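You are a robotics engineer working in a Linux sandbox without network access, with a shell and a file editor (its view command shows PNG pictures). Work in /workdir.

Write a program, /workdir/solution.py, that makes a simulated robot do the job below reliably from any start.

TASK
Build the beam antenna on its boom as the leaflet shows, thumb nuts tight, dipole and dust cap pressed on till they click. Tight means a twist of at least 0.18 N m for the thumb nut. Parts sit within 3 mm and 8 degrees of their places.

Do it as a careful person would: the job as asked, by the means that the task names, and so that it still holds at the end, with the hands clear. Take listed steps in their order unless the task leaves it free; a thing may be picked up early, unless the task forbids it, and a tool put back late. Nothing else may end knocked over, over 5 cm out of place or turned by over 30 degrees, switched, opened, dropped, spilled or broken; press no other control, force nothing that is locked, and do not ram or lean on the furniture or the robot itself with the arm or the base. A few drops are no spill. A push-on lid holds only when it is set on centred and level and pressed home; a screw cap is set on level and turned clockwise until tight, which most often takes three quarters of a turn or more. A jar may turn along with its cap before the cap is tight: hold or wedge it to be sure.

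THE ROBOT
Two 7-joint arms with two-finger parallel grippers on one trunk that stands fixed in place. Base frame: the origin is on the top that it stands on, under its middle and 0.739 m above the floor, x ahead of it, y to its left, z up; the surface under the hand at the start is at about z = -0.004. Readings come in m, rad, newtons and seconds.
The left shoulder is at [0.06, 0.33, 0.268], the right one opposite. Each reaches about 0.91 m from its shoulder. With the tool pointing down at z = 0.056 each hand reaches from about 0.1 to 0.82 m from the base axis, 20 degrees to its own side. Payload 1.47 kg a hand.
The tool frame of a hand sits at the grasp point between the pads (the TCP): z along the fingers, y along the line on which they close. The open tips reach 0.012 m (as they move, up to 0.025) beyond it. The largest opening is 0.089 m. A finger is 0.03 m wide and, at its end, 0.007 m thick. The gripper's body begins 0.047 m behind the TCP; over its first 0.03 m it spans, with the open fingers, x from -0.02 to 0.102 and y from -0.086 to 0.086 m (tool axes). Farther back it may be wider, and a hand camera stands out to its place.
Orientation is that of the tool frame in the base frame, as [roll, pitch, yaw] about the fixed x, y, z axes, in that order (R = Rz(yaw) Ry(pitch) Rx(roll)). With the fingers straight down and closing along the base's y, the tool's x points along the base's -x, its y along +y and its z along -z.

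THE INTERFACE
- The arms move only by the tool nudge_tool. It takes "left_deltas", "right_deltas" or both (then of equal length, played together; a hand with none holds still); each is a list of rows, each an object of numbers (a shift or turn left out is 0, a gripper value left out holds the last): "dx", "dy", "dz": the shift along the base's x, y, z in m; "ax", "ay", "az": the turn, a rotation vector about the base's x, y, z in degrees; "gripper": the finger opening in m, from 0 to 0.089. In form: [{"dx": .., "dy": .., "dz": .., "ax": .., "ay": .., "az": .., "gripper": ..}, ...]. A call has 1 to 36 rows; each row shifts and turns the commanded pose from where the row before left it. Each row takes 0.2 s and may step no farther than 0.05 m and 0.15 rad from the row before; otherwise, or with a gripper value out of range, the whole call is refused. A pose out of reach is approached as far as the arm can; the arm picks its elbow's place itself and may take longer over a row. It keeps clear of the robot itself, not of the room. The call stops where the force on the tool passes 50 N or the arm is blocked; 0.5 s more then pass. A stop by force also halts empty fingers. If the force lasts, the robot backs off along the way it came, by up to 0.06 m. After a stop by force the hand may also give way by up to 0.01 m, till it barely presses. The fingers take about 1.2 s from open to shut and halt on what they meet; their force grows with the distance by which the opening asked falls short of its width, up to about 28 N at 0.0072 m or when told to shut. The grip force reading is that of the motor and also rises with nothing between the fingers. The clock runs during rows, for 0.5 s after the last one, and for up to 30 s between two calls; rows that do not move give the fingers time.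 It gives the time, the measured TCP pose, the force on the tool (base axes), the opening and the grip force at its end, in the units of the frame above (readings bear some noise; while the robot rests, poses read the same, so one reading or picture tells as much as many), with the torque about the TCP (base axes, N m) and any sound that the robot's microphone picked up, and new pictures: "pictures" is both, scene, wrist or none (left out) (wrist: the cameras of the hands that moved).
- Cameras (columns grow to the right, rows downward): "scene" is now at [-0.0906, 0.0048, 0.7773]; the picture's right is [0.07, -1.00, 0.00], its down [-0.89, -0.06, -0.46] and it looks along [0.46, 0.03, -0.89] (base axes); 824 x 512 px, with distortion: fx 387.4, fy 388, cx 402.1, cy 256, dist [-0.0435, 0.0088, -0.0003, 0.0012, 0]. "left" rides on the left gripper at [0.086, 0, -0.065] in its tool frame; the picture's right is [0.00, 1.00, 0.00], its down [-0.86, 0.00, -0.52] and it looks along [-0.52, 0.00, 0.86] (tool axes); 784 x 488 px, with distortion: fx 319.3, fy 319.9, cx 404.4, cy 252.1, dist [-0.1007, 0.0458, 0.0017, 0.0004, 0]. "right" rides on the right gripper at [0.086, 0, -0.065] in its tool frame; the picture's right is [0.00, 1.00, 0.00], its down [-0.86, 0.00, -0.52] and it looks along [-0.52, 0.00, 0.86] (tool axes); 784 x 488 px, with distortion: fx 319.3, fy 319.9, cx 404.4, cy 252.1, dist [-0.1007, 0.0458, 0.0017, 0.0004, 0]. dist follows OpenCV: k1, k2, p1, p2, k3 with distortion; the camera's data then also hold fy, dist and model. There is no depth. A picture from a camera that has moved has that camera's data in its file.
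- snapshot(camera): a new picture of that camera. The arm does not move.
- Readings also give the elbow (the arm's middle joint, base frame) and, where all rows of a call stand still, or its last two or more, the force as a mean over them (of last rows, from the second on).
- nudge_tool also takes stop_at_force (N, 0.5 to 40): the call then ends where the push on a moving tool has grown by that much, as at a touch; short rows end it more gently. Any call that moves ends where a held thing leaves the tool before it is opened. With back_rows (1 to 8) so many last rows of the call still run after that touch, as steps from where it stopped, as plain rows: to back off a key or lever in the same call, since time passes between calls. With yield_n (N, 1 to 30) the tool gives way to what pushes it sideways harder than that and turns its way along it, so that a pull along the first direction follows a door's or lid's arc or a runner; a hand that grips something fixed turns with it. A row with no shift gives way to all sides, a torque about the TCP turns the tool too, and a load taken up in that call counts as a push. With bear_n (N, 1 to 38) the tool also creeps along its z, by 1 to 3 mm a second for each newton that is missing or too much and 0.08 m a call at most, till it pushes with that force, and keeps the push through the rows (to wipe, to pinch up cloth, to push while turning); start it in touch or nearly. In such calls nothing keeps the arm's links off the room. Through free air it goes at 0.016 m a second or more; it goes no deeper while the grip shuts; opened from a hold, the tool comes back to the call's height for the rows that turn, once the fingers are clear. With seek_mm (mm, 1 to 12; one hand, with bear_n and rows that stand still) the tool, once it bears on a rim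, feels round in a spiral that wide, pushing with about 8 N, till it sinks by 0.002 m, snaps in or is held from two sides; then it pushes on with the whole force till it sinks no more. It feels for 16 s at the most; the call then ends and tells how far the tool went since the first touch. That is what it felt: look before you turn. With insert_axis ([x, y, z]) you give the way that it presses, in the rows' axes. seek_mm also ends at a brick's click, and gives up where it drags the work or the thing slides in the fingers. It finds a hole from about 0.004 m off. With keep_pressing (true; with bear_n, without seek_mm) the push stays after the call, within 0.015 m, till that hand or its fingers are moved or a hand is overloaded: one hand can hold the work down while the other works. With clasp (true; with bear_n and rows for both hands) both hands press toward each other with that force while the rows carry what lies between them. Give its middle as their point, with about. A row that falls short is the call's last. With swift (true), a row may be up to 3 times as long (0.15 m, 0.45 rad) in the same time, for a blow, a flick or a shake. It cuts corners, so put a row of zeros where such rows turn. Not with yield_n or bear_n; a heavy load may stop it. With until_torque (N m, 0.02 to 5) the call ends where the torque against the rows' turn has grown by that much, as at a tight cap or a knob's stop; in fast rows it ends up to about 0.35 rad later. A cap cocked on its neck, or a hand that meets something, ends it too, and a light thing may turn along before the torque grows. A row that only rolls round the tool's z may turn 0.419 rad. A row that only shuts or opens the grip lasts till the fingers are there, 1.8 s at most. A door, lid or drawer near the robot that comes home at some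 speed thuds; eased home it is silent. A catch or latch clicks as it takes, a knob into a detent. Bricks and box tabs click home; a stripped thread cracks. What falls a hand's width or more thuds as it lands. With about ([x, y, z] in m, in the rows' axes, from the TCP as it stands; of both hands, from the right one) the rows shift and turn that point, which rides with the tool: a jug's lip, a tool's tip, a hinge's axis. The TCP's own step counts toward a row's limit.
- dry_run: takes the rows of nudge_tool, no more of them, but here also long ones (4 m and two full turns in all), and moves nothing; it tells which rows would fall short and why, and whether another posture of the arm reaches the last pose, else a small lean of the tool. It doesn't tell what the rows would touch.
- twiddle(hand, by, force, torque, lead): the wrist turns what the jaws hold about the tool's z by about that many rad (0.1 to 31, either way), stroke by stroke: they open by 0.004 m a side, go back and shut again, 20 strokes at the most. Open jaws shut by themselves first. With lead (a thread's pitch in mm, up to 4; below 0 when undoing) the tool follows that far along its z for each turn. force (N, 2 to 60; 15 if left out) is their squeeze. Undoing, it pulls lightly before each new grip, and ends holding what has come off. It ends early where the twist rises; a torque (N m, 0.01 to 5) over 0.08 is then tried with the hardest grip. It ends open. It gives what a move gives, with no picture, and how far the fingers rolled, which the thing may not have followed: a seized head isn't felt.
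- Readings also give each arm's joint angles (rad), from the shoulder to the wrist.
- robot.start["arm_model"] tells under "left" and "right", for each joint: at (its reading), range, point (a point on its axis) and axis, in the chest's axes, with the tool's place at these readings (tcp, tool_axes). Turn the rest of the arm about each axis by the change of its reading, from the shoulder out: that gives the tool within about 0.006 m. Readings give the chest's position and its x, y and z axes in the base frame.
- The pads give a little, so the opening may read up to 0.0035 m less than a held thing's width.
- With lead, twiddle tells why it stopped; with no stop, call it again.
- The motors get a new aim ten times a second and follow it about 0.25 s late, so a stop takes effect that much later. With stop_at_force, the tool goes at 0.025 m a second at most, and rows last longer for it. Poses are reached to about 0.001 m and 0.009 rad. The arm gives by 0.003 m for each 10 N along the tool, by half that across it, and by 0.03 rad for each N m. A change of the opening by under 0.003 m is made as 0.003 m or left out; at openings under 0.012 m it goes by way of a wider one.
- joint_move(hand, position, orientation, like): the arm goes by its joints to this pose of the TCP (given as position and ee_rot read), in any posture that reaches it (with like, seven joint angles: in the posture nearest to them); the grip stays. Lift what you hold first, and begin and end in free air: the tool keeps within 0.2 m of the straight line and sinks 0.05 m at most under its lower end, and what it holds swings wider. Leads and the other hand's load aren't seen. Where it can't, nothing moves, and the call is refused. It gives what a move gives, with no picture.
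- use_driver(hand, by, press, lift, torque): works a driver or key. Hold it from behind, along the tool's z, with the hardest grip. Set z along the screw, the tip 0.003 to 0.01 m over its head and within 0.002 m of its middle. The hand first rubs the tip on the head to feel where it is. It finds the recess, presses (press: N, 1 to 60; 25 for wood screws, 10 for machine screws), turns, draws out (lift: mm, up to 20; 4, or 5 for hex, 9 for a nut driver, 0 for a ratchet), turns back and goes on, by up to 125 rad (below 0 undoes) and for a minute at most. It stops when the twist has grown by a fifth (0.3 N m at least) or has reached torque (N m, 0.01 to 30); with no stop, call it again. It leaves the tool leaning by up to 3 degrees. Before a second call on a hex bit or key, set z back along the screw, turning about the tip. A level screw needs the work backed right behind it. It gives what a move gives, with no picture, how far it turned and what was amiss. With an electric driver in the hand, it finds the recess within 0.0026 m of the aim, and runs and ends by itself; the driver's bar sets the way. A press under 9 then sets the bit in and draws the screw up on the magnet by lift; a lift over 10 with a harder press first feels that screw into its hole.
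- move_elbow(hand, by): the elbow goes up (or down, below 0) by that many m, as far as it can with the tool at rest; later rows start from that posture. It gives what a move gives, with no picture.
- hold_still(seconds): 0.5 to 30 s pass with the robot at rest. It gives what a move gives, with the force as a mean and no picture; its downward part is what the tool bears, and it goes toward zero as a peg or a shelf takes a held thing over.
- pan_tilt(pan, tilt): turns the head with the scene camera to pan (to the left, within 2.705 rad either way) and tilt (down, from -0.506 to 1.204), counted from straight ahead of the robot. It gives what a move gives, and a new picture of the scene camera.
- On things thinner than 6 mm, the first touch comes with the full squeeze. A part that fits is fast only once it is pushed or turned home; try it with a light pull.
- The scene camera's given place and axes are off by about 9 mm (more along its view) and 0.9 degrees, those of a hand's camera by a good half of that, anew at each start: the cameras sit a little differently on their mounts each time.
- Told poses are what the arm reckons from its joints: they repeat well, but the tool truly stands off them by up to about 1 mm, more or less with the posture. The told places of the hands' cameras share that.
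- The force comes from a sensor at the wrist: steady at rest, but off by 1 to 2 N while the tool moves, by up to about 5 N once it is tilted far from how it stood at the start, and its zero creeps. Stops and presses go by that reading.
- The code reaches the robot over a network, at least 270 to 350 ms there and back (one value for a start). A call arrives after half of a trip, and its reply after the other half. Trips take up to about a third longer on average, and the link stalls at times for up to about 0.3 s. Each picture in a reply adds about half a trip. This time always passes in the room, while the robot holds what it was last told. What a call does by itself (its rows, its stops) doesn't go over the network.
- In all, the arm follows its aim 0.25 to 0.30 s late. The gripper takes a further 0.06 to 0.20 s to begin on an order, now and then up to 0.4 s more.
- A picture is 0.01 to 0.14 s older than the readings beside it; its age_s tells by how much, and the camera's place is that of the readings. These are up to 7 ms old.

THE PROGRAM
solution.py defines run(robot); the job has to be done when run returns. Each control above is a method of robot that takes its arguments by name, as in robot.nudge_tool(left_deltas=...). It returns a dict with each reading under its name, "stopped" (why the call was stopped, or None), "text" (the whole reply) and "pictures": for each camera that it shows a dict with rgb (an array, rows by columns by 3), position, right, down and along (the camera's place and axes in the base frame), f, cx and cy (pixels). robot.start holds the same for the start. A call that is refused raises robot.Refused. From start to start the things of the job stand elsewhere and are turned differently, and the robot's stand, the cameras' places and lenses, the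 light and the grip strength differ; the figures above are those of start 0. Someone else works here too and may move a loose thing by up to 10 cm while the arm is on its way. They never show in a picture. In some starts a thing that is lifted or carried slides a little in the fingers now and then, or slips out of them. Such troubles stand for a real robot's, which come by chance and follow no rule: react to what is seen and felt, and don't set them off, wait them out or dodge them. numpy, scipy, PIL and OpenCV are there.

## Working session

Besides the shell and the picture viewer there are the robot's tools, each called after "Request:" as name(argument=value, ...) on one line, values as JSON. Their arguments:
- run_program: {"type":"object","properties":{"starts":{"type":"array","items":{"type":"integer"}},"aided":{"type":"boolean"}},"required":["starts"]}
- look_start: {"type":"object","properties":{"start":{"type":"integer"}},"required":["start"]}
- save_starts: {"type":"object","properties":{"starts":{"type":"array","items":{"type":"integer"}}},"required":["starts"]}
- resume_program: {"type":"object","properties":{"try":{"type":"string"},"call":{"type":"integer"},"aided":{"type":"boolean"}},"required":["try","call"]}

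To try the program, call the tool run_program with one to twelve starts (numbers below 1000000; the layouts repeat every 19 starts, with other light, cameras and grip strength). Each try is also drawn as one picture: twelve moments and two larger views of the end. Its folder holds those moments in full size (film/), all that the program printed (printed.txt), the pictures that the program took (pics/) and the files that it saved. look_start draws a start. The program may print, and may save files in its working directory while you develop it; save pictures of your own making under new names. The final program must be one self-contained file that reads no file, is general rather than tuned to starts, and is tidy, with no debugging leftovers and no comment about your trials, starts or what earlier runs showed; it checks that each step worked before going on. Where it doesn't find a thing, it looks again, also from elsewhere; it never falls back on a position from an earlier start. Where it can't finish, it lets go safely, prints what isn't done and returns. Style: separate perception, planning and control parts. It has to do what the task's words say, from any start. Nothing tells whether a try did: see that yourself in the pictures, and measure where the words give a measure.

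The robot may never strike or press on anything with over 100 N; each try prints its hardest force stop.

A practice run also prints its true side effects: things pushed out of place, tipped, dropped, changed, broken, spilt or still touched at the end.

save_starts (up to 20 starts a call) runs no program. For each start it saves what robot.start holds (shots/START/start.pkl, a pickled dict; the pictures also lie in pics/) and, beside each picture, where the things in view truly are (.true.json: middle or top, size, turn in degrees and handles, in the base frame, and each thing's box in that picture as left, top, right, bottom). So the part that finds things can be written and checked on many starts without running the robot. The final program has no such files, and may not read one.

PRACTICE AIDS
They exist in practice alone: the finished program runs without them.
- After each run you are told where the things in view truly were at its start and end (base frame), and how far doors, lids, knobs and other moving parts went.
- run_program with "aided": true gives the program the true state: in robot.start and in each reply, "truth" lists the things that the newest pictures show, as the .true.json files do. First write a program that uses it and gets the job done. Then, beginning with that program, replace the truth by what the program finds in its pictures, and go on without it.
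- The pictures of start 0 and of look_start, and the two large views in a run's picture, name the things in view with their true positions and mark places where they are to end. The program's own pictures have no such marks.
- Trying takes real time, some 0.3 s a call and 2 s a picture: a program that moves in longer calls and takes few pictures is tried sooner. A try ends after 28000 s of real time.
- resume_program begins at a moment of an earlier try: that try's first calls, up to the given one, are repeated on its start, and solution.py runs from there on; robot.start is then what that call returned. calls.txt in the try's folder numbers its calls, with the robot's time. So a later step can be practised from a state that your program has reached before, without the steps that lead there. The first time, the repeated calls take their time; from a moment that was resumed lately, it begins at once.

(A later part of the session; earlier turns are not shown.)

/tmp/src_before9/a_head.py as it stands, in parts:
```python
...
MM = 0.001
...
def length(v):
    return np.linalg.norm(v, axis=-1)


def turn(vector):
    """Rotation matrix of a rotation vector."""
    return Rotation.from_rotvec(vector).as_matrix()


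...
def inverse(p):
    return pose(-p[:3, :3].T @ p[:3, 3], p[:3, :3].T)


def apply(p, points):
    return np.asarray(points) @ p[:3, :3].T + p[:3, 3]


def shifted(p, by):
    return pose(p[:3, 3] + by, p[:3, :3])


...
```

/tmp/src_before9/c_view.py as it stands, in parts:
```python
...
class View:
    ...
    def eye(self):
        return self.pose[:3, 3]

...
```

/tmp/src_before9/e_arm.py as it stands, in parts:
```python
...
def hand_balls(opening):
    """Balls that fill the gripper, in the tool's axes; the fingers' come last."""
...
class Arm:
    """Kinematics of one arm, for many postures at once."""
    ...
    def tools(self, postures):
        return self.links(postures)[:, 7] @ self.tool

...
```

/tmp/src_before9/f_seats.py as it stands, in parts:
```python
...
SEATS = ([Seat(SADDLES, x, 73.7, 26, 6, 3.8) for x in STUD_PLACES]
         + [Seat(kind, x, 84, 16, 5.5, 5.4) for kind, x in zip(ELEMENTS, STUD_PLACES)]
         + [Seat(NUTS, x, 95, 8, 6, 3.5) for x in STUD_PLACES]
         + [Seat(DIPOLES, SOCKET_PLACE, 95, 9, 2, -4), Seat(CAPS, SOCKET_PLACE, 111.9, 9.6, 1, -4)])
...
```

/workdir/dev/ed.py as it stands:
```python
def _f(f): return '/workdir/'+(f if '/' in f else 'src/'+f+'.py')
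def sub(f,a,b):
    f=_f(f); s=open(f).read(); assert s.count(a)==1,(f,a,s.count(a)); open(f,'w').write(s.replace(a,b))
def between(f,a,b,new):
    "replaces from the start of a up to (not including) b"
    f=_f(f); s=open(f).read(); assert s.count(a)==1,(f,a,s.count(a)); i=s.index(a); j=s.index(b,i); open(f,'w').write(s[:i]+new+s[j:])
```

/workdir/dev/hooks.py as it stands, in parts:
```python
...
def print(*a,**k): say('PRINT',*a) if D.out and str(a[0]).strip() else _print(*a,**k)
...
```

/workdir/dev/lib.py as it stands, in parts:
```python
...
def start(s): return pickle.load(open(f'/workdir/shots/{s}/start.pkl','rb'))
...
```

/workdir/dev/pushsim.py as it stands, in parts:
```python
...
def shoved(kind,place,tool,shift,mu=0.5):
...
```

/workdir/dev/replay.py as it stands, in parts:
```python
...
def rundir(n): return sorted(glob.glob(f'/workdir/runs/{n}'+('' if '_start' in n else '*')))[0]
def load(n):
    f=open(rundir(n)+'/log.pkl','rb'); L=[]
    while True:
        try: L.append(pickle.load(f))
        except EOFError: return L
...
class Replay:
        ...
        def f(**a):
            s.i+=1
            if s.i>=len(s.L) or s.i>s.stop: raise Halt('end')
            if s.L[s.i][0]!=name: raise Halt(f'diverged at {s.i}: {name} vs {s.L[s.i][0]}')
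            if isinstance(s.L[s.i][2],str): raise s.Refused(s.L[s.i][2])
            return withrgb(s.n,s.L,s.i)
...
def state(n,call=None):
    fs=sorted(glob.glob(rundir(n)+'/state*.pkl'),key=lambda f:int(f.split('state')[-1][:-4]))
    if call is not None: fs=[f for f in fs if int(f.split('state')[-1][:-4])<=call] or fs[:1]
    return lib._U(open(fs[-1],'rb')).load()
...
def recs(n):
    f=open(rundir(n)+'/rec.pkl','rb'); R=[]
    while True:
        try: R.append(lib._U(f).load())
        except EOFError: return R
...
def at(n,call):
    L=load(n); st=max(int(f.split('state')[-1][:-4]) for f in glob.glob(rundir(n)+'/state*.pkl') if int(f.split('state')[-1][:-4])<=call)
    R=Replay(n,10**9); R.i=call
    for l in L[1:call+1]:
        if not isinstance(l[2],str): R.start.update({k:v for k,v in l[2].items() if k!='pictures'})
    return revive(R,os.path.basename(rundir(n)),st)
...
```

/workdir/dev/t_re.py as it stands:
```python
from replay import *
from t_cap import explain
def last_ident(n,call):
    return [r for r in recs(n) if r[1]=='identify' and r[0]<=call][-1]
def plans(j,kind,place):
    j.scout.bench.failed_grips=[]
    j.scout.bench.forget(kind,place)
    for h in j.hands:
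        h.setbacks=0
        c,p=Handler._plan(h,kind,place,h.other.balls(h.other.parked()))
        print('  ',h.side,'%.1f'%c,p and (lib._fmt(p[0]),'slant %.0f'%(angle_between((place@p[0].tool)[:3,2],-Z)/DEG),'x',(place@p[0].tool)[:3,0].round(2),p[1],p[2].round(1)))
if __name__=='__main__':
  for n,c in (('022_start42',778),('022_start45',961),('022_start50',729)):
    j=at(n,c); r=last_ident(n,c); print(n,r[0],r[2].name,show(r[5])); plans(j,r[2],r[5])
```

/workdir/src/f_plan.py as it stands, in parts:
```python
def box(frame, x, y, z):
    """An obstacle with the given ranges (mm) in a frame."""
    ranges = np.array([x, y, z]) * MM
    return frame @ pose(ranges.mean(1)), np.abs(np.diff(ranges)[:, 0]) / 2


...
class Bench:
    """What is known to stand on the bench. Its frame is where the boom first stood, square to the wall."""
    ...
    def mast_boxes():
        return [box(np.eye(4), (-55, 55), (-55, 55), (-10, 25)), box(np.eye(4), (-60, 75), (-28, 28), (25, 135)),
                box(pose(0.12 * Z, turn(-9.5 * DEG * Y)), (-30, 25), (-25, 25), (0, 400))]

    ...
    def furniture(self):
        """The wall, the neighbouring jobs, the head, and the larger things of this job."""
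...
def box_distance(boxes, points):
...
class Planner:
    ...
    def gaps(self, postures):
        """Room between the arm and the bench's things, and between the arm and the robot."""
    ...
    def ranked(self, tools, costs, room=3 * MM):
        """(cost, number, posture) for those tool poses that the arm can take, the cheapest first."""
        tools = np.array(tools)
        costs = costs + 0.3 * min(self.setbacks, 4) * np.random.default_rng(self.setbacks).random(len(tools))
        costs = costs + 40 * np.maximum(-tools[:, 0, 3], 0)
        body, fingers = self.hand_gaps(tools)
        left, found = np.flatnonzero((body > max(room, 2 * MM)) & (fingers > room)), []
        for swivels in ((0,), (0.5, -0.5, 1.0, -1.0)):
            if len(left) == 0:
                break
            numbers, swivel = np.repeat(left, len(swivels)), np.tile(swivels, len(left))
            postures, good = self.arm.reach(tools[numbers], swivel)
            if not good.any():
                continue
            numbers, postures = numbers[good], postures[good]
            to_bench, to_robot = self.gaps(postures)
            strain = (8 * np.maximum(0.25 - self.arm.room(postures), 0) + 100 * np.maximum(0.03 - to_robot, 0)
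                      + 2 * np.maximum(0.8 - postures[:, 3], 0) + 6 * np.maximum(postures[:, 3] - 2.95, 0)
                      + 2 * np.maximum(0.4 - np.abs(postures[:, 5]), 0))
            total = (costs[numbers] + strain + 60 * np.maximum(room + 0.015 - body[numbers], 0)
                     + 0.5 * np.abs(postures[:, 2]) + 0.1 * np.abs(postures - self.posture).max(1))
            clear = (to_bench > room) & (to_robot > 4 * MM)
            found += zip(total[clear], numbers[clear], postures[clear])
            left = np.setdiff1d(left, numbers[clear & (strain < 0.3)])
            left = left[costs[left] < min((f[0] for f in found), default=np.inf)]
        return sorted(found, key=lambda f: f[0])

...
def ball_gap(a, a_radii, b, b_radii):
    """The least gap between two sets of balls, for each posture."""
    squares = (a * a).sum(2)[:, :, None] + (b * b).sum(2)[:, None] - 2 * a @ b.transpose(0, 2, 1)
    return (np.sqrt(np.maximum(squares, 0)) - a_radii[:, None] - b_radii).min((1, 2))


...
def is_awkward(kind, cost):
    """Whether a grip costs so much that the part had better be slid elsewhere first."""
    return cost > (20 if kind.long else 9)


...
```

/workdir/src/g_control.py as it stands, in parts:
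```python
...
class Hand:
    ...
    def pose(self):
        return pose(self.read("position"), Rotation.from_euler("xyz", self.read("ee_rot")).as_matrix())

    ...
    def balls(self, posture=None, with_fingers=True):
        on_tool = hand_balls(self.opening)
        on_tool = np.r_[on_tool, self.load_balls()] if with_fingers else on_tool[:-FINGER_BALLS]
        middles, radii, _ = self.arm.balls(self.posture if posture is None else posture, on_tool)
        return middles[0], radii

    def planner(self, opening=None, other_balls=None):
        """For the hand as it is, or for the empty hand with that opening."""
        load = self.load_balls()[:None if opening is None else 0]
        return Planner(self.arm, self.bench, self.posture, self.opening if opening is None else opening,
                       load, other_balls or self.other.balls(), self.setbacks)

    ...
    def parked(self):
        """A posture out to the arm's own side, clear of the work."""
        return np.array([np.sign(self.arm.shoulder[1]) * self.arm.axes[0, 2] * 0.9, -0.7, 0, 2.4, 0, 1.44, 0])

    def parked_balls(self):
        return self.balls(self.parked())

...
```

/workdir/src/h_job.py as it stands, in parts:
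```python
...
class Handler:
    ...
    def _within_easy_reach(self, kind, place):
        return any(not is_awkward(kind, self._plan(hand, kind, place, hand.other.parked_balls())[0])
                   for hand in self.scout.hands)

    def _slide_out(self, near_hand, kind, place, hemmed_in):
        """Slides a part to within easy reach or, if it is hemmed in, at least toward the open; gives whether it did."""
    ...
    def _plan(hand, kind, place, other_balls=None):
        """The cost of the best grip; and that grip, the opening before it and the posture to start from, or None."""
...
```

```bash
cd /workdir/dev && cat > t_ref3.py <<'E'
from t_re import *
rows=[]
MB=Bench.mast_boxes()+[box(np.eye(4), (-170, -20), (-60, 60), (450, 860))]
for d in sorted(glob.glob('/workdir/runs/02[1-9]*')+glob.glob('/workdir/runs/03*')):
    n=os.path.basename(d)
    if not os.path.exists(d+'/log.pkl'): continue
    L=load(n); R=dict(L[0][2])
    if 'arm_model' not in R: R=dict(pickle.load(open('/workdir/shots/201/start.pkl','rb')),**R)
    A={s:Arm(R['arm_model'][s],np.array(R['chest position'])) for s in ('left','right')}
    for i,(name,a,r) in enumerate(L[1:],1):
        if name=='joint_move' and 'like' in a:
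            s=a['hand']; o='left' if s=='right' else 'right'; q=np.array(a['like'] if isinstance(r,str) else r[s+'_joint angles'])
            m,ra,l=A[s].balls(q,hand_balls(R[s+'_opening'])); m2,r2,l2=A[o].balls(np.array(R[o+'_joint angles']),hand_balls(R[o+'_opening']))
            G=length(m[0][:,None]-m2[0])-ra[:,None]-r2+9*(l<3)[:,None]; u,v=np.unravel_index(G.argmin(),G.shape)
            M=box_distance(MB,m[0])-ra
            rows.append((n,i,s,'REF' if isinstance(r,str) else 'ok',round(G.min()/MM),(int(l[u]),int(u),int(l2[v]),int(v)),(m[0][u]/MM).round(),round(M.min()/MM),int(M.argmin()),(m[0][M.argmin()]/MM).round(),q,round(R[o+'_joint angles'][0],2)))
        if not isinstance(r,str): R.update(r)
for r in sorted(rows,key=lambda r:r[4])[:28]: print(*r)
print()
for r in sorted(rows,key=lambda r:r[7])[:8]: print(*r)
print()
for r in rows:
    if r[3]=='REF' and r[4]>25: print(*r)
E
python t_ref3.py | head -70
```

```text
034_start201 14 left REF -6 (6, 36, 1, 12) [  92. -203.  227.] 64 21 [ 82. 103. 459.] [ 1.47  0.7   0.    1.74 -1.25  1.14  2.35] -0.9
034_start201 13 left REF 0 (6, 37, 1, 12) [  76. -223.  208.] 66 21 [ 82. 108. 465.] [ 1.47  0.67  0.    1.78 -1.26  1.13  2.37] -0.9
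028_start105 282 right ok 3 (7, 66, 1, 12) [145. 209. 257.] 87 33 [ 95.  83. 363.] [ 1.3   0.31  0.07  2.05 -0.03  0.78  0.92] -0.89
027_start64 537 left REF 5 (6, 37, 2, 15) [  89. -145.  317.] 13 32 [ 32. -46. 347.] [1.54 0.34 0.   2.2  0.19 0.36 2.71] -0.91
027_start64 539 left REF 5 (6, 37, 2, 15) [  89. -145.  317.] 13 32 [ 32. -46. 347.] [1.54 0.34 0.   2.2  0.19 0.36 2.71] -0.91
027_start64 541 left REF 5 (6, 37, 2, 15) [  89. -145.  317.] 13 32 [ 32. -46. 347.] [1.54 0.34 0.   2.2  0.19 0.36 2.71] -0.91
027_start64 542 left REF 5 (6, 37, 2, 15) [  89. -145.  317.] 13 32 [ 32. -46. 347.] [1.54 0.34 0.   2.2  0.19 0.36 2.71] -0.91
027_start64 544 left REF 5 (6, 37, 2, 15) [  89. -145.  317.] 13 32 [ 32. -46. 347.] [1.54 0.34 0.   2.2  0.19 0.36 2.71] -0.91
027_start64 546 left REF 5 (6, 37, 2, 15) [  89. -145.  317.] 13 32 [ 32. -46. 347.] [1.54 0.34 0.   2.2  0.19 0.36 2.71] -0.91
027_start64 547 left REF 5 (6, 37, 2, 15) [  89. -145.  317.] 13 32 [ 32. -46. 347.] [1.54 0.34 0.   2.2  0.19 0.36 2.71] -0.91
027_start64 549 left REF 5 (6, 37, 2, 15) [  89. -145.  317.] 13 32 [ 32. -46. 347.] [1.54 0.34 0.   2.2  0.19 0.36 2.71] -0.91
034_start201 7 left ok 5 (6, 37, 2, 13) [  96. -173.  257.] 76 34 [105. -73. 258.] [ 1.38  0.45  0.04  2.   -1.31  1.12  2.35] -0.9
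034_start201 12 left REF 5 (6, 37, 1, 12) [  76. -213.  208.] 69 21 [ 83. 113. 471.] [ 1.47  0.65  0.    1.82 -1.27  1.13  2.38] -0.9
028_start86 257 right ok 6 (7, 66, 1, 12) [147. 208. 256.] 88 33 [ 95.  83. 363.] [ 1.32  0.31  0.04  2.06 -0.01  0.78  0.9 ] -0.9
027_start64 550 left REF 7 (6, 37, 2, 15) [ 101. -143.  322.] 21 33 [ 31. -65. 327.] [1.49 0.32 0.02 2.2  0.18 0.37 2.72] -0.91
028_start102 747 left ok 9 (6, 37, 2, 14) [ 147. -160.  329.] 66 33 [ 79. -73. 344.] [ 1.38  0.32  0.02  2.12 -0.01  0.7  -0.2 ] -0.89
027_start58 98 left ok 10 (7, 66, 1, 12) [ 160. -210.  243.] 83 63 [ 124. -116.  155.] [ 1.33  0.38 -0.01  2.    0.    0.76 -2.58] -0.88
037_start201 131 left REF 10 (6, 36, 1, 12) [  92. -199.  198.] 62 21 [ 84.  94. 447.] [ 1.47  0.75  0.    1.74 -1.27  1.13  2.41] -0.85
021_start33 265 left ok 11 (6, 37, 2, 13) [  93. -162.  269.] 33 34 [ 47. -73. 285.] [ 1.46  0.36  0.01  2.1  -0.61  1.31  2.61] -0.89
027_start64 545 left ok 11 (7, 49, 1, 12) [ 119. -217.  209.] 42 33 [ 59. -60. 343.] [1.37 0.28 0.08 2.21 0.15 0.42 2.74] -0.91
028_start86 528 left ok 11 (7, 42, 1, 12) [ 143. -182.  229.] 86 34 [120. -31. 293.] [ 0.85  0.3   0.49  2.18 -1.01  0.33  1.19] -0.9
022_start45 1075 left ok 12 (7, 49, 1, 12) [ 145. -236.  195.] 144 32 [156. -89. 358.] [0.88 0.52 0.49 1.99 0.5  0.54 1.54] -0.89
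027_start64 548 left ok 12 (6, 37, 2, 15) [ 112. -140.  328.] 28 33 [ 41. -63. 333.] [1.45 0.31 0.04 2.21 0.17 0.38 2.72] -0.91
031_start92 502 left ok 12 (6, 37, 2, 15) [ 108. -135.  333.] 24 34 [ 37. -65. 323.] [ 1.44  0.23  0.03  2.24 -0.02  0.68  0.78] -0.91
034_start201 11 left REF 12 (6, 37, 1, 12) [  76. -203.  208.] 71 21 [ 83. 118. 476.] [ 1.46  0.62  0.    1.87 -1.28  1.12  2.4 ] -0.9
022_start48 248 right ok 13 (6, 38, 2, 13) [164. 171. 315.] 87 63 [ 83. 129. 168.] [ 1.29  0.32  0.08  2.05 -0.04  0.78 -2.22] -0.89
027_start57 672 left ok 13 (6, 37, 2, 14) [ 133. -146.  330.] 49 34 [ 58. -79. 320.] [ 1.37  0.27  0.04  2.19 -0.02  0.68  0.3 ] -0.89
027_start73 433 left ok 13 (6, 37, 2, 15) [ 109. -135.  336.] 25 34 [ 38. -64. 326.] [ 1.39  0.22  0.07  2.24 -0.03  0.68  0.7 ] -0.88

037_start201 129 left REF 23 (6, 38, 1, 12) [  77. -189.  202.] -5 28 [ 18. -30. 388.] [ 2.11  0.67 -0.67  1.96 -0.89  0.91  2.22] -0.85
022_start49 405 right ok 172 (6, 37, 2, 15) [ 88. -27. 293.] 0 63 [ 92. -39.  90.] [ 1.42 -0.24  0.02  2.81 -0.3   1.05 -0.34] -0.89
037_start201 133 left REF 22 (6, 38, 1, 12) [  88. -189.  196.] 2 28 [ 26. -33. 384.] [ 2.08  0.69 -0.67  1.96 -0.91  0.89  2.22] -0.85
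037_start201 128 left REF 32 (6, 38, 1, 12) [  68. -200.  184.] 8 28 [ 29. -44. 380.] [ 1.93  0.67 -0.45  1.9  -0.98  1.01  2.27] -0.85
028_start82 275 left ok 240 (3, 21, 3, 19) [-64. 102. 413.] 9 21 [-64. 102. 413.] [-0.91 -1.16  0.97  2.82  0.89  1.35 -0.61] -0.88
031_start79 426 right ok 165 (7, 63, 1, 12) [150.  70. 146.] 11 74 [ 95. -24. 119.] [ 1.31 -0.18 -0.04  2.76 -0.01  0.56 -0.35] -0.89
037_start201 132 left REF 29 (6, 37, 1, 12) [  61. -202.  187.] 11 21 [ 13. 108. 460.] [ 1.88  0.71 -0.45  1.89 -1.03  0.97  2.29] -0.85
027_start64 537 left REF 5 (6, 37, 2, 15) [  89. -145.  317.] 13 32 [ 32. -46. 347.] [1.54 0.34 0.   2.2  0.19 0.36 2.71] -0.91

021_start26 280 right REF 361 (7, 90, 1, 12) [311. -80. 152.] 171 12 [  27. -246.  268.] [ 0.37 -0.45  0.    2.83  1.14  0.82  2.67] -0.9
021_start29 137 right REF 156 (5, 34, 1, 12) [141.  37. 208.] 63 34 [141.  37. 208.] [ 1.21  0.45  0.    2.43  0.58 -0.57 -0.2 ] -0.89
021_start29 139 right REF 156 (5, 34, 1, 12) [141.  37. 208.] 63 34 [141.  37. 208.] [ 1.21  0.45  0.    2.43  0.58 -0.57 -0.2 ] -0.89
021_start29 252 left REF 442 (7, 63, 1, 12) [353. 184. 200.] 169 12 [ 51. 240. 268.] [ 0.09 -0.24  0.    2.9   1.41  0.74 -2.44] -0.9
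021_start29 460 left REF 241 (7, 88, 1, 12) [325. -72. 182.] 159 34 [168. 169. 232.] [ 0.68  0.06  0.    2.87 -0.52 -0.86  1.69] -0.9
021_start29 461 left REF 337 (5, 34, 2, 15) [212. 158. 270.] 178 12 [ 10. 255. 268.] [ 0.58 -0.06 -0.01  2.81 -0.26 -0.15  1.15] -0.9
021_start29 464 left REF 241 (7, 88, 1, 12) [325. -72. 182.] 159 34 [168. 169. 232.] [ 0.68  0.06  0.    2.87 -0.52 -0.86  1.69] -0.9
021_start33 311 left REF 462 (7, 63, 1, 12) [447. 151. 201.] 169 12 [ 50. 240. 268.] [ 0.11  0.45  0.    1.97  0.6   1.33 -2.58] -0.9
021_start33 390 right REF 206 (7, 90, 1, 12) [267.  83. 155.] 111 63 [190.  -8. 198.] [ 0.87 -0.17  0.    2.68  1.97  0.66  2.25] -0.85
021_start33 447 right REF 330 (7, 50, 1, 12) [415.  -8. 230.] 170 15 [  37. -255.  391.] [ 0.61  0.19  0.    2.17  1.22  0.67 -0.35] -0.89
028_start87 742 left REF 345 (6, 37, 3, 21) [-91. 213. 458.] 109 37 [-91. 213. 458.] [ 2.48 -1.08  0.    2.8   0.16  1.83  0.39] -0.9
028_start87 744 left REF 345 (6, 37, 3, 21) [-91. 213. 458.] 109 37 [-91. 213. 458.] [ 2.48 -1.08  0.    2.8   0.16  1.83  0.39] -0.9
028_start87 746 left REF 345 (6, 37, 3, 21) [-91. 213. 458.] 109 37 [-91. 213. 458.] [ 2.48 -1.08  0.    2.8   0.16  1.83  0.39] -0.9
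028_start87 751 left REF 319 (7, 70, 2, 15) [ 72. 143. 290.] 130 70 [ 72. 143. 290.] [ 0.91 -1.04  0.    2.79  0.17  1.8   0.39] -0.9
028_start87 753 left REF 319 (7, 70, 2, 15) [ 72. 143. 290.] 130 70 [ 72. 143. 290.] [ 0.91 -1.04  0.    2.79  0.17  1.8   0.39] -0.9
028_start87 755 left REF 319 (7, 70, 2, 15) [ 72. 143. 290.] 130 70 [ 72. 143. 290.] [ 0.91 -1.04  0.    2.79  0.17  1.8   0.39] -0.9
028_start87 771 left REF 291 (6, 37, 2, 15) [129. 141. 453.] 101 34 [ 41. 182. 482.] [ 1.14 -1.03  0.06  2.79  0.18  1.79  0.31] -0.9
028_start87 773 left REF 291 (6, 37, 2, 15) [129. 141. 453.] 101 34 [ 41. 182. 482.] [ 1.14 -1.03  0.06  2.79  0.18  1.79  0.31] -0.9
028_start87 775 left REF 291 (6, 37, 2, 15) [129. 141. 453.] 101 34 [ 41. 182. 482.] [ 1.14 -1.03  0.06  2.79  0.18  1.79  0.31] -0.9
028_start87 974 right REF 326 (6, 37, 3, 21) [ -81. -196.  460.] 92 37 [ -81. -196.  460.] [ 2.37 -1.06  0.    2.78  0.12  1.84  0.29] -0.9
028_start87 976 right REF 326 (6, 37, 3, 21) [ -81. -196.  460.] 92 37 [ -81. -196.  460.] [ 2.37 -1.06  0.    2.78  0.12  1.84  0.29] -0.9
028_start87 978 right REF 326 (6, 37, 3, 21) [ -81. -196.  460.] 92 37 [ -81. -196.  460.] [ 2.37 -1.06  0.    2.78  0.12  1.84  0.29] -0.9
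028_start87 1345 right REF 285 (6, 37, 3, 21) [ -12. -155.  460.] 51 37 [ -12. -155.  460.] [ 1.97 -1.09  0.    2.81 -0.26  1.77 -0.65] -0.89
028_start87 1347 right REF 285 (6, 37, 3, 21) [ -12. -155.  460.] 51 37 [ -12. -155.  460.] [ 1.97 -1.09  0.    2.81 -0.26  1.77 -0.65] -0.89
028_start87 1349 right REF 285 (6, 37, 3, 21) [ -12. -155.  460.] 51 37 [ -12. -155.  460.] [ 1.97 -1.09  0.    2.81 -0.26  1.77 -0.65] -0.89
028_start87 1405 left REF 395 (5, 34, 2, 15) [228. 225. 386.] 169 12 [ 40. 242. 268.] [ 0.23 -0.64  0.    2.88  0.1   1.32  0.18] -0.9
028_start87 1861 left REF 319 (7, 70, 2, 15) [ 71. 142. 290.] 129 70 [ 71. 142. 290.] [ 0.92 -1.04  0.    2.79  0.17  1.8   0.4 ] -0.88
028_start87 1863 left REF 319 (7, 70, 2, 15) [ 71. 142. 290.] 129 70 [ 71. 142. 290.] [ 0.92 -1.04  0.    2.79  0.17  1.8   0.4 ] -0.88
028_start87 1865 left REF 319 (7, 70, 2, 15) [ 71. 142. 290.] 129 70 [ 71. 142. 290.] [ 0.92 -1.04  0.    2.79  0.17  1.8   0.4 ] -0.88
028_start87 2088 right REF 285 (6, 37, 3, 21) [ -10. -154.  460.] 51 37 [ -10. -154.  460.] [ 1.95 -1.09  0.    2.81 -0.27  1.77 -0.67] -0.89
028_start87 2090 right REF 285 (6, 37, 3, 21) [ -10. -154.  460.] 51 37 [ -10. -154.  460.] [ 1.95 -1.09  0.    2.81 -0.27  1.77 -0.67] -0.89
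028_start87 2092 right REF 285 (6, 37, 3, 21) [ -10. -154.  460.] 51 37 [ -10. -154.  460.] [ 1.95 -1.09  0.    2.81 -0.27  1.77 -0.67] -0.89
```

```bash
cd /workdir/dev && cat > t_park.py <<'E'
from t_re import *
Q={'left':[],'right':[]}; J=[]
for d in sorted(glob.glob('/workdir/runs/02[7-9]*')+glob.glob('/workdir/runs/03*')):
    n=os.path.basename(d)
    if not os.path.exists(d+'/log.pkl'): continue
    for name,a,r in load(n)[1:]:
        if name=='joint_move' and 'like' in a and a['like'][0]+a['like'][2]>0.9 and a['position'][0]>0.1: Q[a['hand']].append(a['like'])
    if n[:3] in('028','031'): J.append(at(n,min(int(f.split('state')[-1][:-4]) for f in glob.glob(d+'/state*.pkl'))))
j=J[0]; print(j.hands[0].arm.low,j.hands[0].arm.high)
B={h.side:h.arm.balls(np.array(Q[h.side]),hand_balls(0.04)) for h in j.hands}
for a,b,c in itertools.product((0.9,1.2,1.5),(-0.7,-0.45,-0.2),(1.7,1.5)):
    q=np.array([-a,b,0,c-b,0,np.pi-c,0]); G=[]
    for h in j.hands:
        m,r,l=B[h.side]; m2,r2=h.other.balls(q); G+=list(ball_gap(m[:,l>2],r[l>2],m2[None],r2))
    print(q[[0,1,3]],np.percentile(G,[0,1,3,10,30])/MM,'tool',j.hands[0].arm.tools(q)[0][:3,3],'bench',min(h.planner().gaps(q[None])[0][0] for k in J for h in k.hands)/MM)
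E
python t_park.py
```

```text
[-3.05 -2.02 -3.05 -0.05 -3.05 -1.66 -3.05] [3.05 2.06 3.05 3.16 3.05 3.11 3.05]
[-0.9 -0.7  2.4] [ -5.49  12.89  23.51  39.71 125.04] tool [0.23 0.55 0.31] bench 98.08751104622031
[-0.9 -0.7  2.2] [ -5.49  12.89  23.51  39.71 125.04] tool [0.22 0.54 0.38] bench 98.08751104622031
[-0.9  -0.45  2.15] [ -5.49  14.68  25.35  43.56 122.61] tool [0.27 0.6  0.34] bench 70.6739277075204
[-0.9  -0.45  1.95] [ -5.49  14.68  25.35  43.56 122.61] tool [0.27 0.59 0.41] bench 132.9403939646071
[-0.9 -0.2  1.9] [ -5.49  13.48  25.44  44.39 123.2 ] tool [0.32 0.66 0.35] bench 60.661891228912026
[-0.9 -0.2  1.7] [ -5.49  13.48  25.44  44.39 123.2 ] tool [0.31 0.65 0.42] bench 112.40501061420895
[-1.2 -0.7  2.4] [  1.81  10.26  21.13  38.15 115.53] tool [0.16 0.59 0.31] bench 78.46189619963923
[-1.2 -0.7  2.2] [  1.81  10.26  21.13  38.15 115.53] tool [0.16 0.58 0.38] bench 78.46189619963923
[-1.2  -0.45  2.15] [  5.05  13.53  28.59  47.12 121.45] tool [0.19 0.65 0.34] bench 128.92631787066287
[-1.2  -0.45  1.95] [  5.05  13.53  28.59  47.12 121.45] tool [0.18 0.64 0.41] bench 142.0600069647032
[-1.2 -0.2  1.9] [ -1.06  16.78  31.91  52.09 128.2 ] tool [0.21 0.72 0.35] bench 111.77590864444942
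[-1.2 -0.2  1.7] [ -1.06  16.78  31.91  52.09 128.2 ] tool [0.21 0.71 0.42] bench 152.24665187523672
[-1.5 -0.7  2.4] [-10.14   4.46  15.35  37.98 107.58] tool [0.08 0.61 0.31] bench 73.01853936484923
[-1.5 -0.7  2.2] [-10.14   4.46  15.35  37.98 107.58] tool [0.08 0.59 0.38] bench 72.92861105546291
[-1.5  -0.45  2.15] [ -6.08  13.06  31.86  53.69 131.44] tool [0.08 0.67 0.34] bench 128.89155154585106
[-1.5  -0.45  1.95] [ -6.08  13.06  31.86  53.69 131.44] tool [0.08 0.66 0.41] bench 141.0304707584576
[-1.5 -0.2  1.9] [ -2.16  22.94  38.21  66.13 141.74] tool [0.09 0.75 0.35] bench 139.83153387590195
[-1.5 -0.2  1.7] [ -2.16  22.94  38.21  66.13 141.74] tool [0.09 0.73 0.42] bench 152.24665187523678
```

```bash
cd /workdir/dev && python - <<'E'
from ed import *
sub('f_plan','100 * np.maximum(0.03 - to_robot, 0)','200 * np.maximum(0.03 - to_robot, 0)')
E
cat > t_loop.py <<'E'
from pushsim import *
import sys
def loop(j,kind,place):
    H=j.handler; b=j.scout.bench; log=''
    for k in range(8):
        for h in j.hands: h.setbacks=k
        hand=min(j.hands,key=lambda h:length(h.arm.shoulder-place[:3,3]))
        c=min(H._plan(h,kind,place,h.other.parked_balls())[0] for h in j.hands)
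        if not is_awkward(kind,c): return True,k,log
        out=[]
        H._shove=lambda hand,kind,place,shift,on_top,tool,start: out.append((shifted(place,shift) if on_top else shoved(kind,place,shifted(tool,np.random.normal(0,.7*MM,3)),shift,0.3),shift,on_top))
        if not H._slide_out(hand,kind,place,c==np.inf): return c<np.inf,k,log+' none c%.0f'%c
        R=b.boom[:3,:3].T; log+=' %s%s>%s'%('T'*out[0][2],(R@out[0][1]/MM).round()[:2].astype(int),(R@(out[0][0]-place)[:3,3]/MM).round()[:2].astype(int)); place=out[0][0]
    return False,8,log
def cases(seed,count):
    rng=np.random.default_rng(seed); names=[os.path.basename(d) for d in sorted(glob.glob('/workdir/runs/031_*')+glob.glob('/workdir/runs/033_*'))]
    while count:
        n=rng.choice(names); sts=sorted(int(f.split('state')[-1][:-4]) for f in glob.glob(rundir(n)+'/state*.pkl'))
        k=rng.choice([0,1,2,3,3,8,9,10,11,13,13]); kind=SEATS[k].kind; j=at(n,sts[k]); b=j.scout.bench; b.loose=[]; b.failed_grips=[]
        for h in j.hands: j.link.readings[h.side+'_joint angles']=h.parked(); h.setbacks=0
        for _ in range(10):
            x,y=rng.uniform(-215,215),rng.uniform(-100,100); onfoot=-108<x<102 and abs(y)<55
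            p=b.boom@pose([x*MM,y*MM,-kind.shape.corners[:,2].min()+15*onfoot*MM],turn(rng.uniform(0,6)*Z))
            if box_distance(b.furniture(),apply(p,kind.shape.samples)+MM*Z).min()<0: continue
            yield_=not j.handler._within_easy_reach(kind,p); cases.n+=1
            if yield_: count-=1; yield n,j,kind,p,(round(x),round(y),k); break
cases.n=0
if __name__=='__main__':
    R=[]
    for n,j,kind,p,xy in cases(int(sys.argv[1]),int(sys.argv[2])):
        t=time.time(); r=loop(j,kind,p); R.append(r[:2]); print(n,kind.name,xy,*r,'%.0fs'%(time.time()-t),flush=True)
    print(np.mean(R,0),'of',cases.n)
E
(timeout 570 python t_loop.py 1 20 > /tmp/l1.txt &  timeout 570 python t_loop.py 2 20 > /tmp/l2.txt; wait); cat /tmp/l1.txt /tmp/l2.txt
```

```text
031_start84 thumb nut (-39, 10, np.int64(8)) False 0  none cinf 54s
597    0 ## shove left False [ 7. 34.  0.] [ 0.66 -0.13 -0.74]
033_start201 thumb nut (-85, -9, np.int64(11)) False 1  [-34   8]>[-24  14] none cinf 148s
031_start80 saddle (-94, -3, np.int64(3)) False 0  none cinf 74s
031_start94 dust cap (97, 8, np.int64(13)) False 0  none cinf 75s
521    0 ## shove left True [-79. -32.   0.] [ 0.35  0.45 -0.82]
031_start79 thumb nut (-144, -25, np.int64(8)) True 1  T[ 28 -80]>[ 28 -80] 45s
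558    0 ## shove left False [29. 20.  0.] [ 0.88  0.25 -0.41]
031_start106 thumb nut (-138, -21, np.int64(10)) True 1  [-19  30]>[-8 24] 32s
031_start92 saddle (-53, -16, np.int64(2)) False 0  none cinf 98s
144    0 ## shove right True [-65. -55.   0.] [ 0.06  0.68 -0.73]
033_start201 saddle (73, -15, np.int64(2)) True 1  T[ 52 -67]>[ 52 -67] 56s
819    0 ## shove right True [-83. -18.   0.] [ 0.85  0.47 -0.25]
033_start209 dust cap (79, -22, np.int64(13)) True 1  T[  6 -85]>[  6 -85] 46s
031_start79 saddle (142, 0, np.int64(3)) False 0  none cinf 53s
270    0 ## shove right False [-20.  -3.   0.] [-0.02  0.12 -0.99]
031_start92 saddle (32, 23, np.int64(3)) True 1  [  8 -18]>[  9 -14] 8s
031_start90 dust cap (-58, 5, np.int64(13)) False 0  none cinf 53s
 99    0 ## shove right False [32. 15.  0.] [ 0.76  0.19 -0.62]
 99    0 ## shove right False [19.  5.  0.] [ 0.76  0.12 -0.64]
033_start202 saddle (-136, -9, np.int64(1)) True 2  [-12  33]>[-6 22] [-3 20]>[-1  9] 44s
033_start209 dust cap (-105, 24, np.int64(13)) False 0  none cinf 52s
185    0 ## shove right True [-84. -11.   0.] [ 0.66  0.09 -0.74]
031_start84 saddle (126, -19, np.int64(3)) True 1  T[  7 -85]>[  7 -85] 17s
524    0 ## shove left True [53. 14.  0.] [ 0.  0. -1.]
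031_start80 thumb nut (26, 43, np.int64(9)) True 1  T[-6 55]>[-6 55] 32s
452    0 ## shove left False [ 6. 19.  0.] [ 0.61  0.18 -0.77]
031_start84 thumb nut (-104, -7, np.int64(9)) False 1  [-19   6]>[-3  5] none cinf 181s
 97    0 ## shove right False [-65. 112.   0.] [ 0.64 -0.02 -0.77]
031_start90 saddle (61, -28, np.int64(1)) False 1  [-113  -64]>[-47  -4] none cinf 9s
```

```bash
cd /workdir/dev && cat t_drops.py && cat > t_drops2.py <<'E'
from t_re import *
for d in sorted(glob.glob('/workdir/runs/02*')+glob.glob('/workdir/runs/03[0-3]*')):
    n=os.path.basename(d)
    if not os.path.exists(d+'/rec.pkl') or not glob.glob(d+'/state*'): continue
    try: B=state(n)[1]['boom']; R=recs(n)
    except Exception as e: continue
    last=None
    for r in R:
        if r[1]=='identify':
            p=apply(inverse(B),r[5][:3,3])/MM
            if abs(p[0])<215 and abs(p[1])<110 and (last is None or length(p-last)>15): print(n,r[0],r[2].name,p.round()); last=p
E
python t_drops2.py; ls -d ../runs/02* ../runs/03[0-3]* | wc -l
```

```text
from replay import *
import re
for f in sorted(glob.glob('/workdir/runs/0*/trace.txt')):
    n=f.split('/')[-2]
    if int(n[:3])<int(sys.argv[1]): continue
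    lines=open(f).read().split('\n'); L=None
    for k,l in enumerate(lines):
        if re.search('PRINT.*(left the tool|slipped out)',l):
            L=L or load(n); c=int(l.split()[0])
            tk=[x for x in lines[:k] if ' take ' in x][-1]; side=tk.split()[3]; c0=int(tk.split()[0])
            name=' '.join([x for x in lines[:k] if '## build' in x or 'identify' in x][-1].replace('## ','').split()[3:5])
            g=[i for i in range(c0+2,c) if L[i][0]=='nudge_tool' and 'gripper' in (L[i][1].get(side+'_deltas') or [{}])[0]][0]
            w=L[g][2][side+'_opening']
            d=next((i for i in range(g,c+1) if not isinstance(L[i][2],str) and L[i][2].get(side+'_opening',1)<w-.003),c-1)
            B=state(n,c)[1]['boom']; r=L[d][2]
            nxt=[x for x in lines[k:] if 'identify' in x and float(x.split(']')[1].split()[0])>.48][:1]
            pos=nxt and (apply(inverse(B),np.array(nxt[0].split('[')[1].split('|')[0].split(),float)*MM)/MM).round()
            print(n,c,name,tk.split('grip')[1][:14],L[d][0],'%.0fs'%(r['time_s']-L[g][2]['time_s']),(apply(inverse(B),r[side+'_position'])/MM).round(),'->',pos,nxt and nxt[0].split('tilt')[-1])
020_start21 319 saddle [-172.  -94.   13.]
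020_start21 414 saddle [97. 97. 10.]
020_start23 86 dipole [-202.   31.   21.]
020_start23 425 dust cap [ 201. -109.    8.]
020_start25 635 thumb nut [ 148. -101.    8.]
020_start39 208 dust cap [156. -96.   9.]
020_start39 869 saddle [117.  10.   8.]
020_start55 766 thumb nut [-209.   28.    7.]
020_start55 909 thumb nut [153. -96.   8.]
020_start56 227 dust cap [199. -53.   9.]
020_start56 283 dust cap [146. -98.   8.]
020_start56 606 thumb nut [187.  63.   8.]
020_start56 847 thumb nut [140. -98.   8.]
021_start29 63 saddle [-48.  91.  10.]
021_start29 224 thumb nut [  96. -107.    8.]
021_start29 411 dust cap [127. 102.   8.]
021_start33 96 saddle [-170. -104.   12.]
022_start40 188 saddle [114. 105.  11.]
022_start43 151 saddle [ 66. 103.  10.]
022_start43 204 saddle [-110.   12.  -20.]
022_start43 309 saddle [117.   4.  12.]
022_start44 206 saddle [-104.   -3.   -9.]
022_start44 695 thumb nut [211.  54.  14.]
022_start45 715 thumb nut [172.  99.   8.]
022_start47 713 dust cap [148.  98.   8.]
022_start48 106 saddle [-48.  90.  10.]
022_start49 148 saddle [162. -97.  11.]
022_start50 457 thumb nut [109. 107.   8.]
022_start50 729 dust cap [123. -41.   8.]
022_start51 66 saddle [  52. -109.   10.]
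022_start51 194 saddle [-113.    1.  -32.]
022_start51 429 thumb nut [12. 97.  7.]
022_start52 103 saddle [194. 102.  11.]
027_start57 63 saddle [206.  41.  12.]
027_start57 222 saddle [-52. -90.  12.]
027_start57 370 saddle [152.  40.  13.]
027_start57 415 saddle [191.  29.  12.]
027_start60 189 saddle [86. 95. 10.]
027_start61 545 thumb nut [-64. -80.   7.]
027_start62 105 saddle [ 67. 102.  11.]
027_start62 409 thumb nut [139.  94.   8.]
027_start65 108 saddle [208. 100.  14.]
027_start67 62 saddle [14. 91. 11.]
027_start71 139 saddle [193. 103.  10.]
027_start71 557 thumb nut [138.  97.   8.]
027_start74 146 saddle [  55. -106.   11.]
027_start74 218 saddle [-103.   19.  -43.]
027_start74 234 saddle [-106.   17.   18.]
027_start74 241 saddle [-114.   31.   26.]
027_start75 530 thumb nut [ 86. 107.   7.]
028_start102 104 saddle [ 73. 110.  11.]
028_start102 394 thumb nut [172.  98.   8.]
028_start105 63 saddle [-48.  90.  11.]
028_start105 536 thumb nut [  96. -108.    7.]
028_start105 857 dust cap [127. 102.   8.]
028_start121 63 saddle [ 73. 110.  11.]
028_start121 559 thumb nut [172.  96.   7.]
028_start78 240 saddle [98. 95. 11.]
028_start82 203 saddle [-107.  -22.  -35.]
028_start82 209 saddle [-109.    9.   17.]
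028_start82 212 saddle [-103.    2.    2.]
028_start82 490 thumb nut [ 18. 109.   8.]
028_start83 474 thumb nut [172.  98.   7.]
028_start85 706 dust cap [148.  98.   8.]
028_start86 63 saddle [-48.  91.  11.]
028_start86 508 thumb nut [  96. -108.    8.]
028_start86 858 dust cap [127. 102.   9.]
028_start87 154 saddle [162. -97.  11.]
028_start88 457 thumb nut [109. 107.   7.]
028_start89 65 saddle [  52. -109.   10.]
028_start89 201 saddle [-107.    5.    6.]
028_start89 425 thumb nut [12. 97.  7.]
028_start91 537 thumb nut [ 95. 110.   8.]
031_start106 63 saddle [162. -97.  10.]
031_start107 465 thumb nut [109. 107.   8.]
031_start76 87 saddle [207.  40.  12.]
031_start76 282 saddle [-52. -91.  11.]
031_start79 204 saddle [86. 95. 10.]
031_start81 192 saddle [ 66. 102.  10.]
031_start81 402 thumb nut [138.  96.   7.]
031_start84 107 saddle [208. 100.  14.]
031_start90 105 saddle [193. 103.  11.]
031_start90 523 thumb nut [138.  97.   8.]
031_start93 149 saddle [  56. -106.   11.]
031_start94 517 thumb nut [ 86. 108.   8.]
033_start201 152 saddle [161. -97.  11.]
033_start202 458 thumb nut [109. 107.   8.]
033_start209 63 saddle [207.  41.  13.]
033_start209 107 saddle [-88.  29. -21.]
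033_start209 127 saddle [-51. -91.  11.]
83
```

```bash
cd /workdir && cat src/d_scene.py src/f_seats.py; grep -n "def scan" -A22 src/c_view.py; grep -n "def follow_boom" -A14 src/*.py
```

```text
def find_boom(view):
    """The boom ahead of the robot, from the head camera; None if it does not show."""
    ahead = pose([0.35, 0, -4 * MM], turn(-np.pi / 2 * Z))
    boom, merit = scan(view, BOOM, ahead, (0.15, 0.3), 8 * MM, 27 * DEG, 3 * DEG)
    return fit_pose([view], BOOM, boom, leeway((10, 10, 1), (0.1, 0.1, 3)), (5, 3, 2, 2)) if merit > 0.45 else None


def level_on_boom(view, boom):
    """Corrects the head camera's pose so that it sees the boom where it is known to be."""
    seen, _ = scan(view, BOOM, boom, (0.048, 0.048), 4 * MM, 3 * DEG, 1.5 * DEG)
    seen = fit_pose([view], BOOM, seen, leeway(10, (0.3, 0.3, 2)), (4, 3, 2, 2))
    view.pose = boom @ inverse(seen) @ view.pose


def find_flat(view, shape, around, spans):
    """A large thing that stands level on the bench near a pose."""
    place, _ = scan(view, shape, around, spans, 6 * MM, 15 * DEG, 2.5 * DEG)
    return fit_pose([view], shape, place, leeway((6, 6, 0.1), (0.01, 0.01, 3)), (4, 3, 2))


def follow_boom(views, boom, span):
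    """The boom after it may have been shifted by up to the span."""
    guesses = [boom]
    for view in views if span else ():
        rough, _ = scan(view, BOOM, boom, (span, span), 6 * MM, 20 * DEG, 2 * DEG)
        guesses.append(scan(view, BOOM, rough, (8 * MM, 8 * MM), 2 * MM, 2 * DEG, DEG)[0])
    return best_fit(views, BOOM, guesses, leeway((3, 3, 0.05), (0.01, 0.01, 1)), (10, 7, 4, 3, 2, 2))


def find_rack(views, around):
    """The wooden rack for the long parts, near a pose, and how well the views bear it out."""
    guesses = [scan(view, RACK, around, (0.18, 0.1), 5 * MM, 33 * DEG, 3 * DEG)[0] for view in views]
    return best_fit(views, RACK, guesses, leeway((6, 6, 0.1), (0.01, 0.01, 3)), (8, 6, 4, 3, 2))


class Seat:
    """Where a part belongs, in the boom's axes.

    Measured up from there, entry is where the part first meets its mate, rest is where it may be let go,
    and deepest is how far the hand follows it down.
    """

    def __init__(self, kind, along, height, entry, rest, deepest):
        self.kind, self.place = kind, pose(np.array([along, 0, height]) * MM)
        self.entry, self.rest, self.deepest = entry * MM, rest * MM, deepest * MM
        self.name = f"{kind.name} {along + 194} mm from the red end"


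SEATS = ([Seat(SADDLES, x, 73.7, 26, 6, 3.8) for x in STUD_PLACES]
         + [Seat(kind, x, 84, 16, 5.5, 5.4) for kind, x in zip(ELEMENTS, STUD_PLACES)]
         + [Seat(NUTS, x, 95, 8, 6, 3.5) for x in STUD_PLACES]
         + [Seat(DIPOLES, SOCKET_PLACE, 95, 9, 2, -4), Seat(CAPS, SOCKET_PLACE, 111.9, 9.6, 1, -4)])


class HoleSearch:
    """Keeps the odds of where a hole lies, as level offsets of the tool from its first aim."""

    def __init__(self, sight):
        self.spots = np.mgrid[-22:23, -22:23].reshape(2, -1).T * 0.2 * MM
        self.aims = np.mgrid[-4:5, -4:5].reshape(2, -1).T * MM
        along = self.spots @ unit(sight[:2])
        self.odds = (1 + (length(self.spots) ** 2 - 0.6 * along ** 2) / (1.2 * MM) ** 2) ** -2.5

    def missed(self, aim, at, push):
        """The part stood up at this offset; on a bevel, the push points toward the hole."""
        toward = self.spots - at
        far = length(toward)
        slant = np.clip(length(push[:2]) / max(push[2], 1) - 0.35, 0, 0.4) / 0.4
        self.odds *= np.where(far < 0.7 * MM, 0.03, np.where(far < 1.1 * MM, 0.5, 1))
        self.odds *= np.where(length(self.spots - aim) < 0.6 * MM, 0.5, 1)
        self.odds *= 1 + 12 * slant * (far < 1.8 * MM) * (unit(toward) @ unit(push[:2]) > 0.5)

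    def next_aim(self):
        return self.aims[((length(self.aims[:, None] - self.spots) < 0.8 * MM) @ self.odds).argmax()]
155:def scan(view, shape, middle, spans, step, turn_span, turn_step):
156-    """Tries a grid of level shifts and turns around a pose; gives the best pose and its merit up to 1."""
157-    shifts = np.array(list(itertools.product(*[np.arange(-s, s + step / 2, step) for s in spans], [0])))
158-    best, best_merit = middle, -np.inf
159-    for angle in np.arange(-turn_span, turn_span + turn_step / 2, turn_step):
160-        place = pose(middle[:3, 3], turn(angle * Z) @ middle[:3, :3])
161-        index, out = shape.outline(place, view.eye)
162-        some = slice(None, None, max(1, len(index) // 60))
163-        points, out = apply(place, shape.points[index[some]]), 0.8 * step * out[some] @ place[:3, :3].T
164-        inner, outer = view.project(points - out + shifts[:, None]), view.project(points + out + shifts[:, None])
165-        contrast = ((view.sample(inner) - view.sample(outer)) * shape.tint[index[some]]).sum(2)
166-        merits = (np.tanh(contrast / 20) * view.shows(inner)).mean(1)
167-        if merits.max() > best_merit:
168-            best, best_merit = shifted(place, shifts[merits.argmax()]), merits.max()
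169-    return best, best_merit
170-
171-
172-def calibrate(views, tools, opening, boom):
173-    """Finds a hand camera's true mount, and the boom, from views of the boom and of the hand's own fingers."""
174-    fingers = Shape(finger_pieces(opening))
175-    mount = np.eye(4)
176-    boom = level = levelled(boom)
177-    stiffness = np.zeros((12, 12))
src/d_scene.py:23:def follow_boom(views, boom, span):
src/d_scene.py-24-    """The boom after it may have been shifted by up to the span."""
src/d_scene.py-25-    guesses = [boom]
src/d_scene.py-26-    for view in views if span else ():
src/d_scene.py-27-        rough, _ = scan(view, BOOM, boom, (span, span), 6 * MM, 20 * DEG, 2 * DEG)
src/d_scene.py-28-        guesses.append(scan(view, BOOM, rough, (8 * MM, 8 * MM), 2 * MM, 2 * DEG, DEG)[0])
src/d_scene.py-29-    return best_fit(views, BOOM, guesses, leeway((3, 3, 0.05), (0.01, 0.01, 1)), (10, 7, 4, 3, 2, 2))
src/d_scene.py-30-
src/d_scene.py-31-
src/d_scene.py-32-def find_rack(views, around):
src/d_scene.py-33-    """The wooden rack for the long parts, near a pose, and how well the views bear it out."""
src/d_scene.py-34-    guesses = [scan(view, RACK, around, (0.18, 0.1), 5 * MM, 33 * DEG, 3 * DEG)[0] for view in views]
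src/d_scene.py-35-    return best_fit(views, RACK, guesses, leeway((6, 6, 0.1), (0.01, 0.01, 3)), (8, 6, 4, 3, 2))
```

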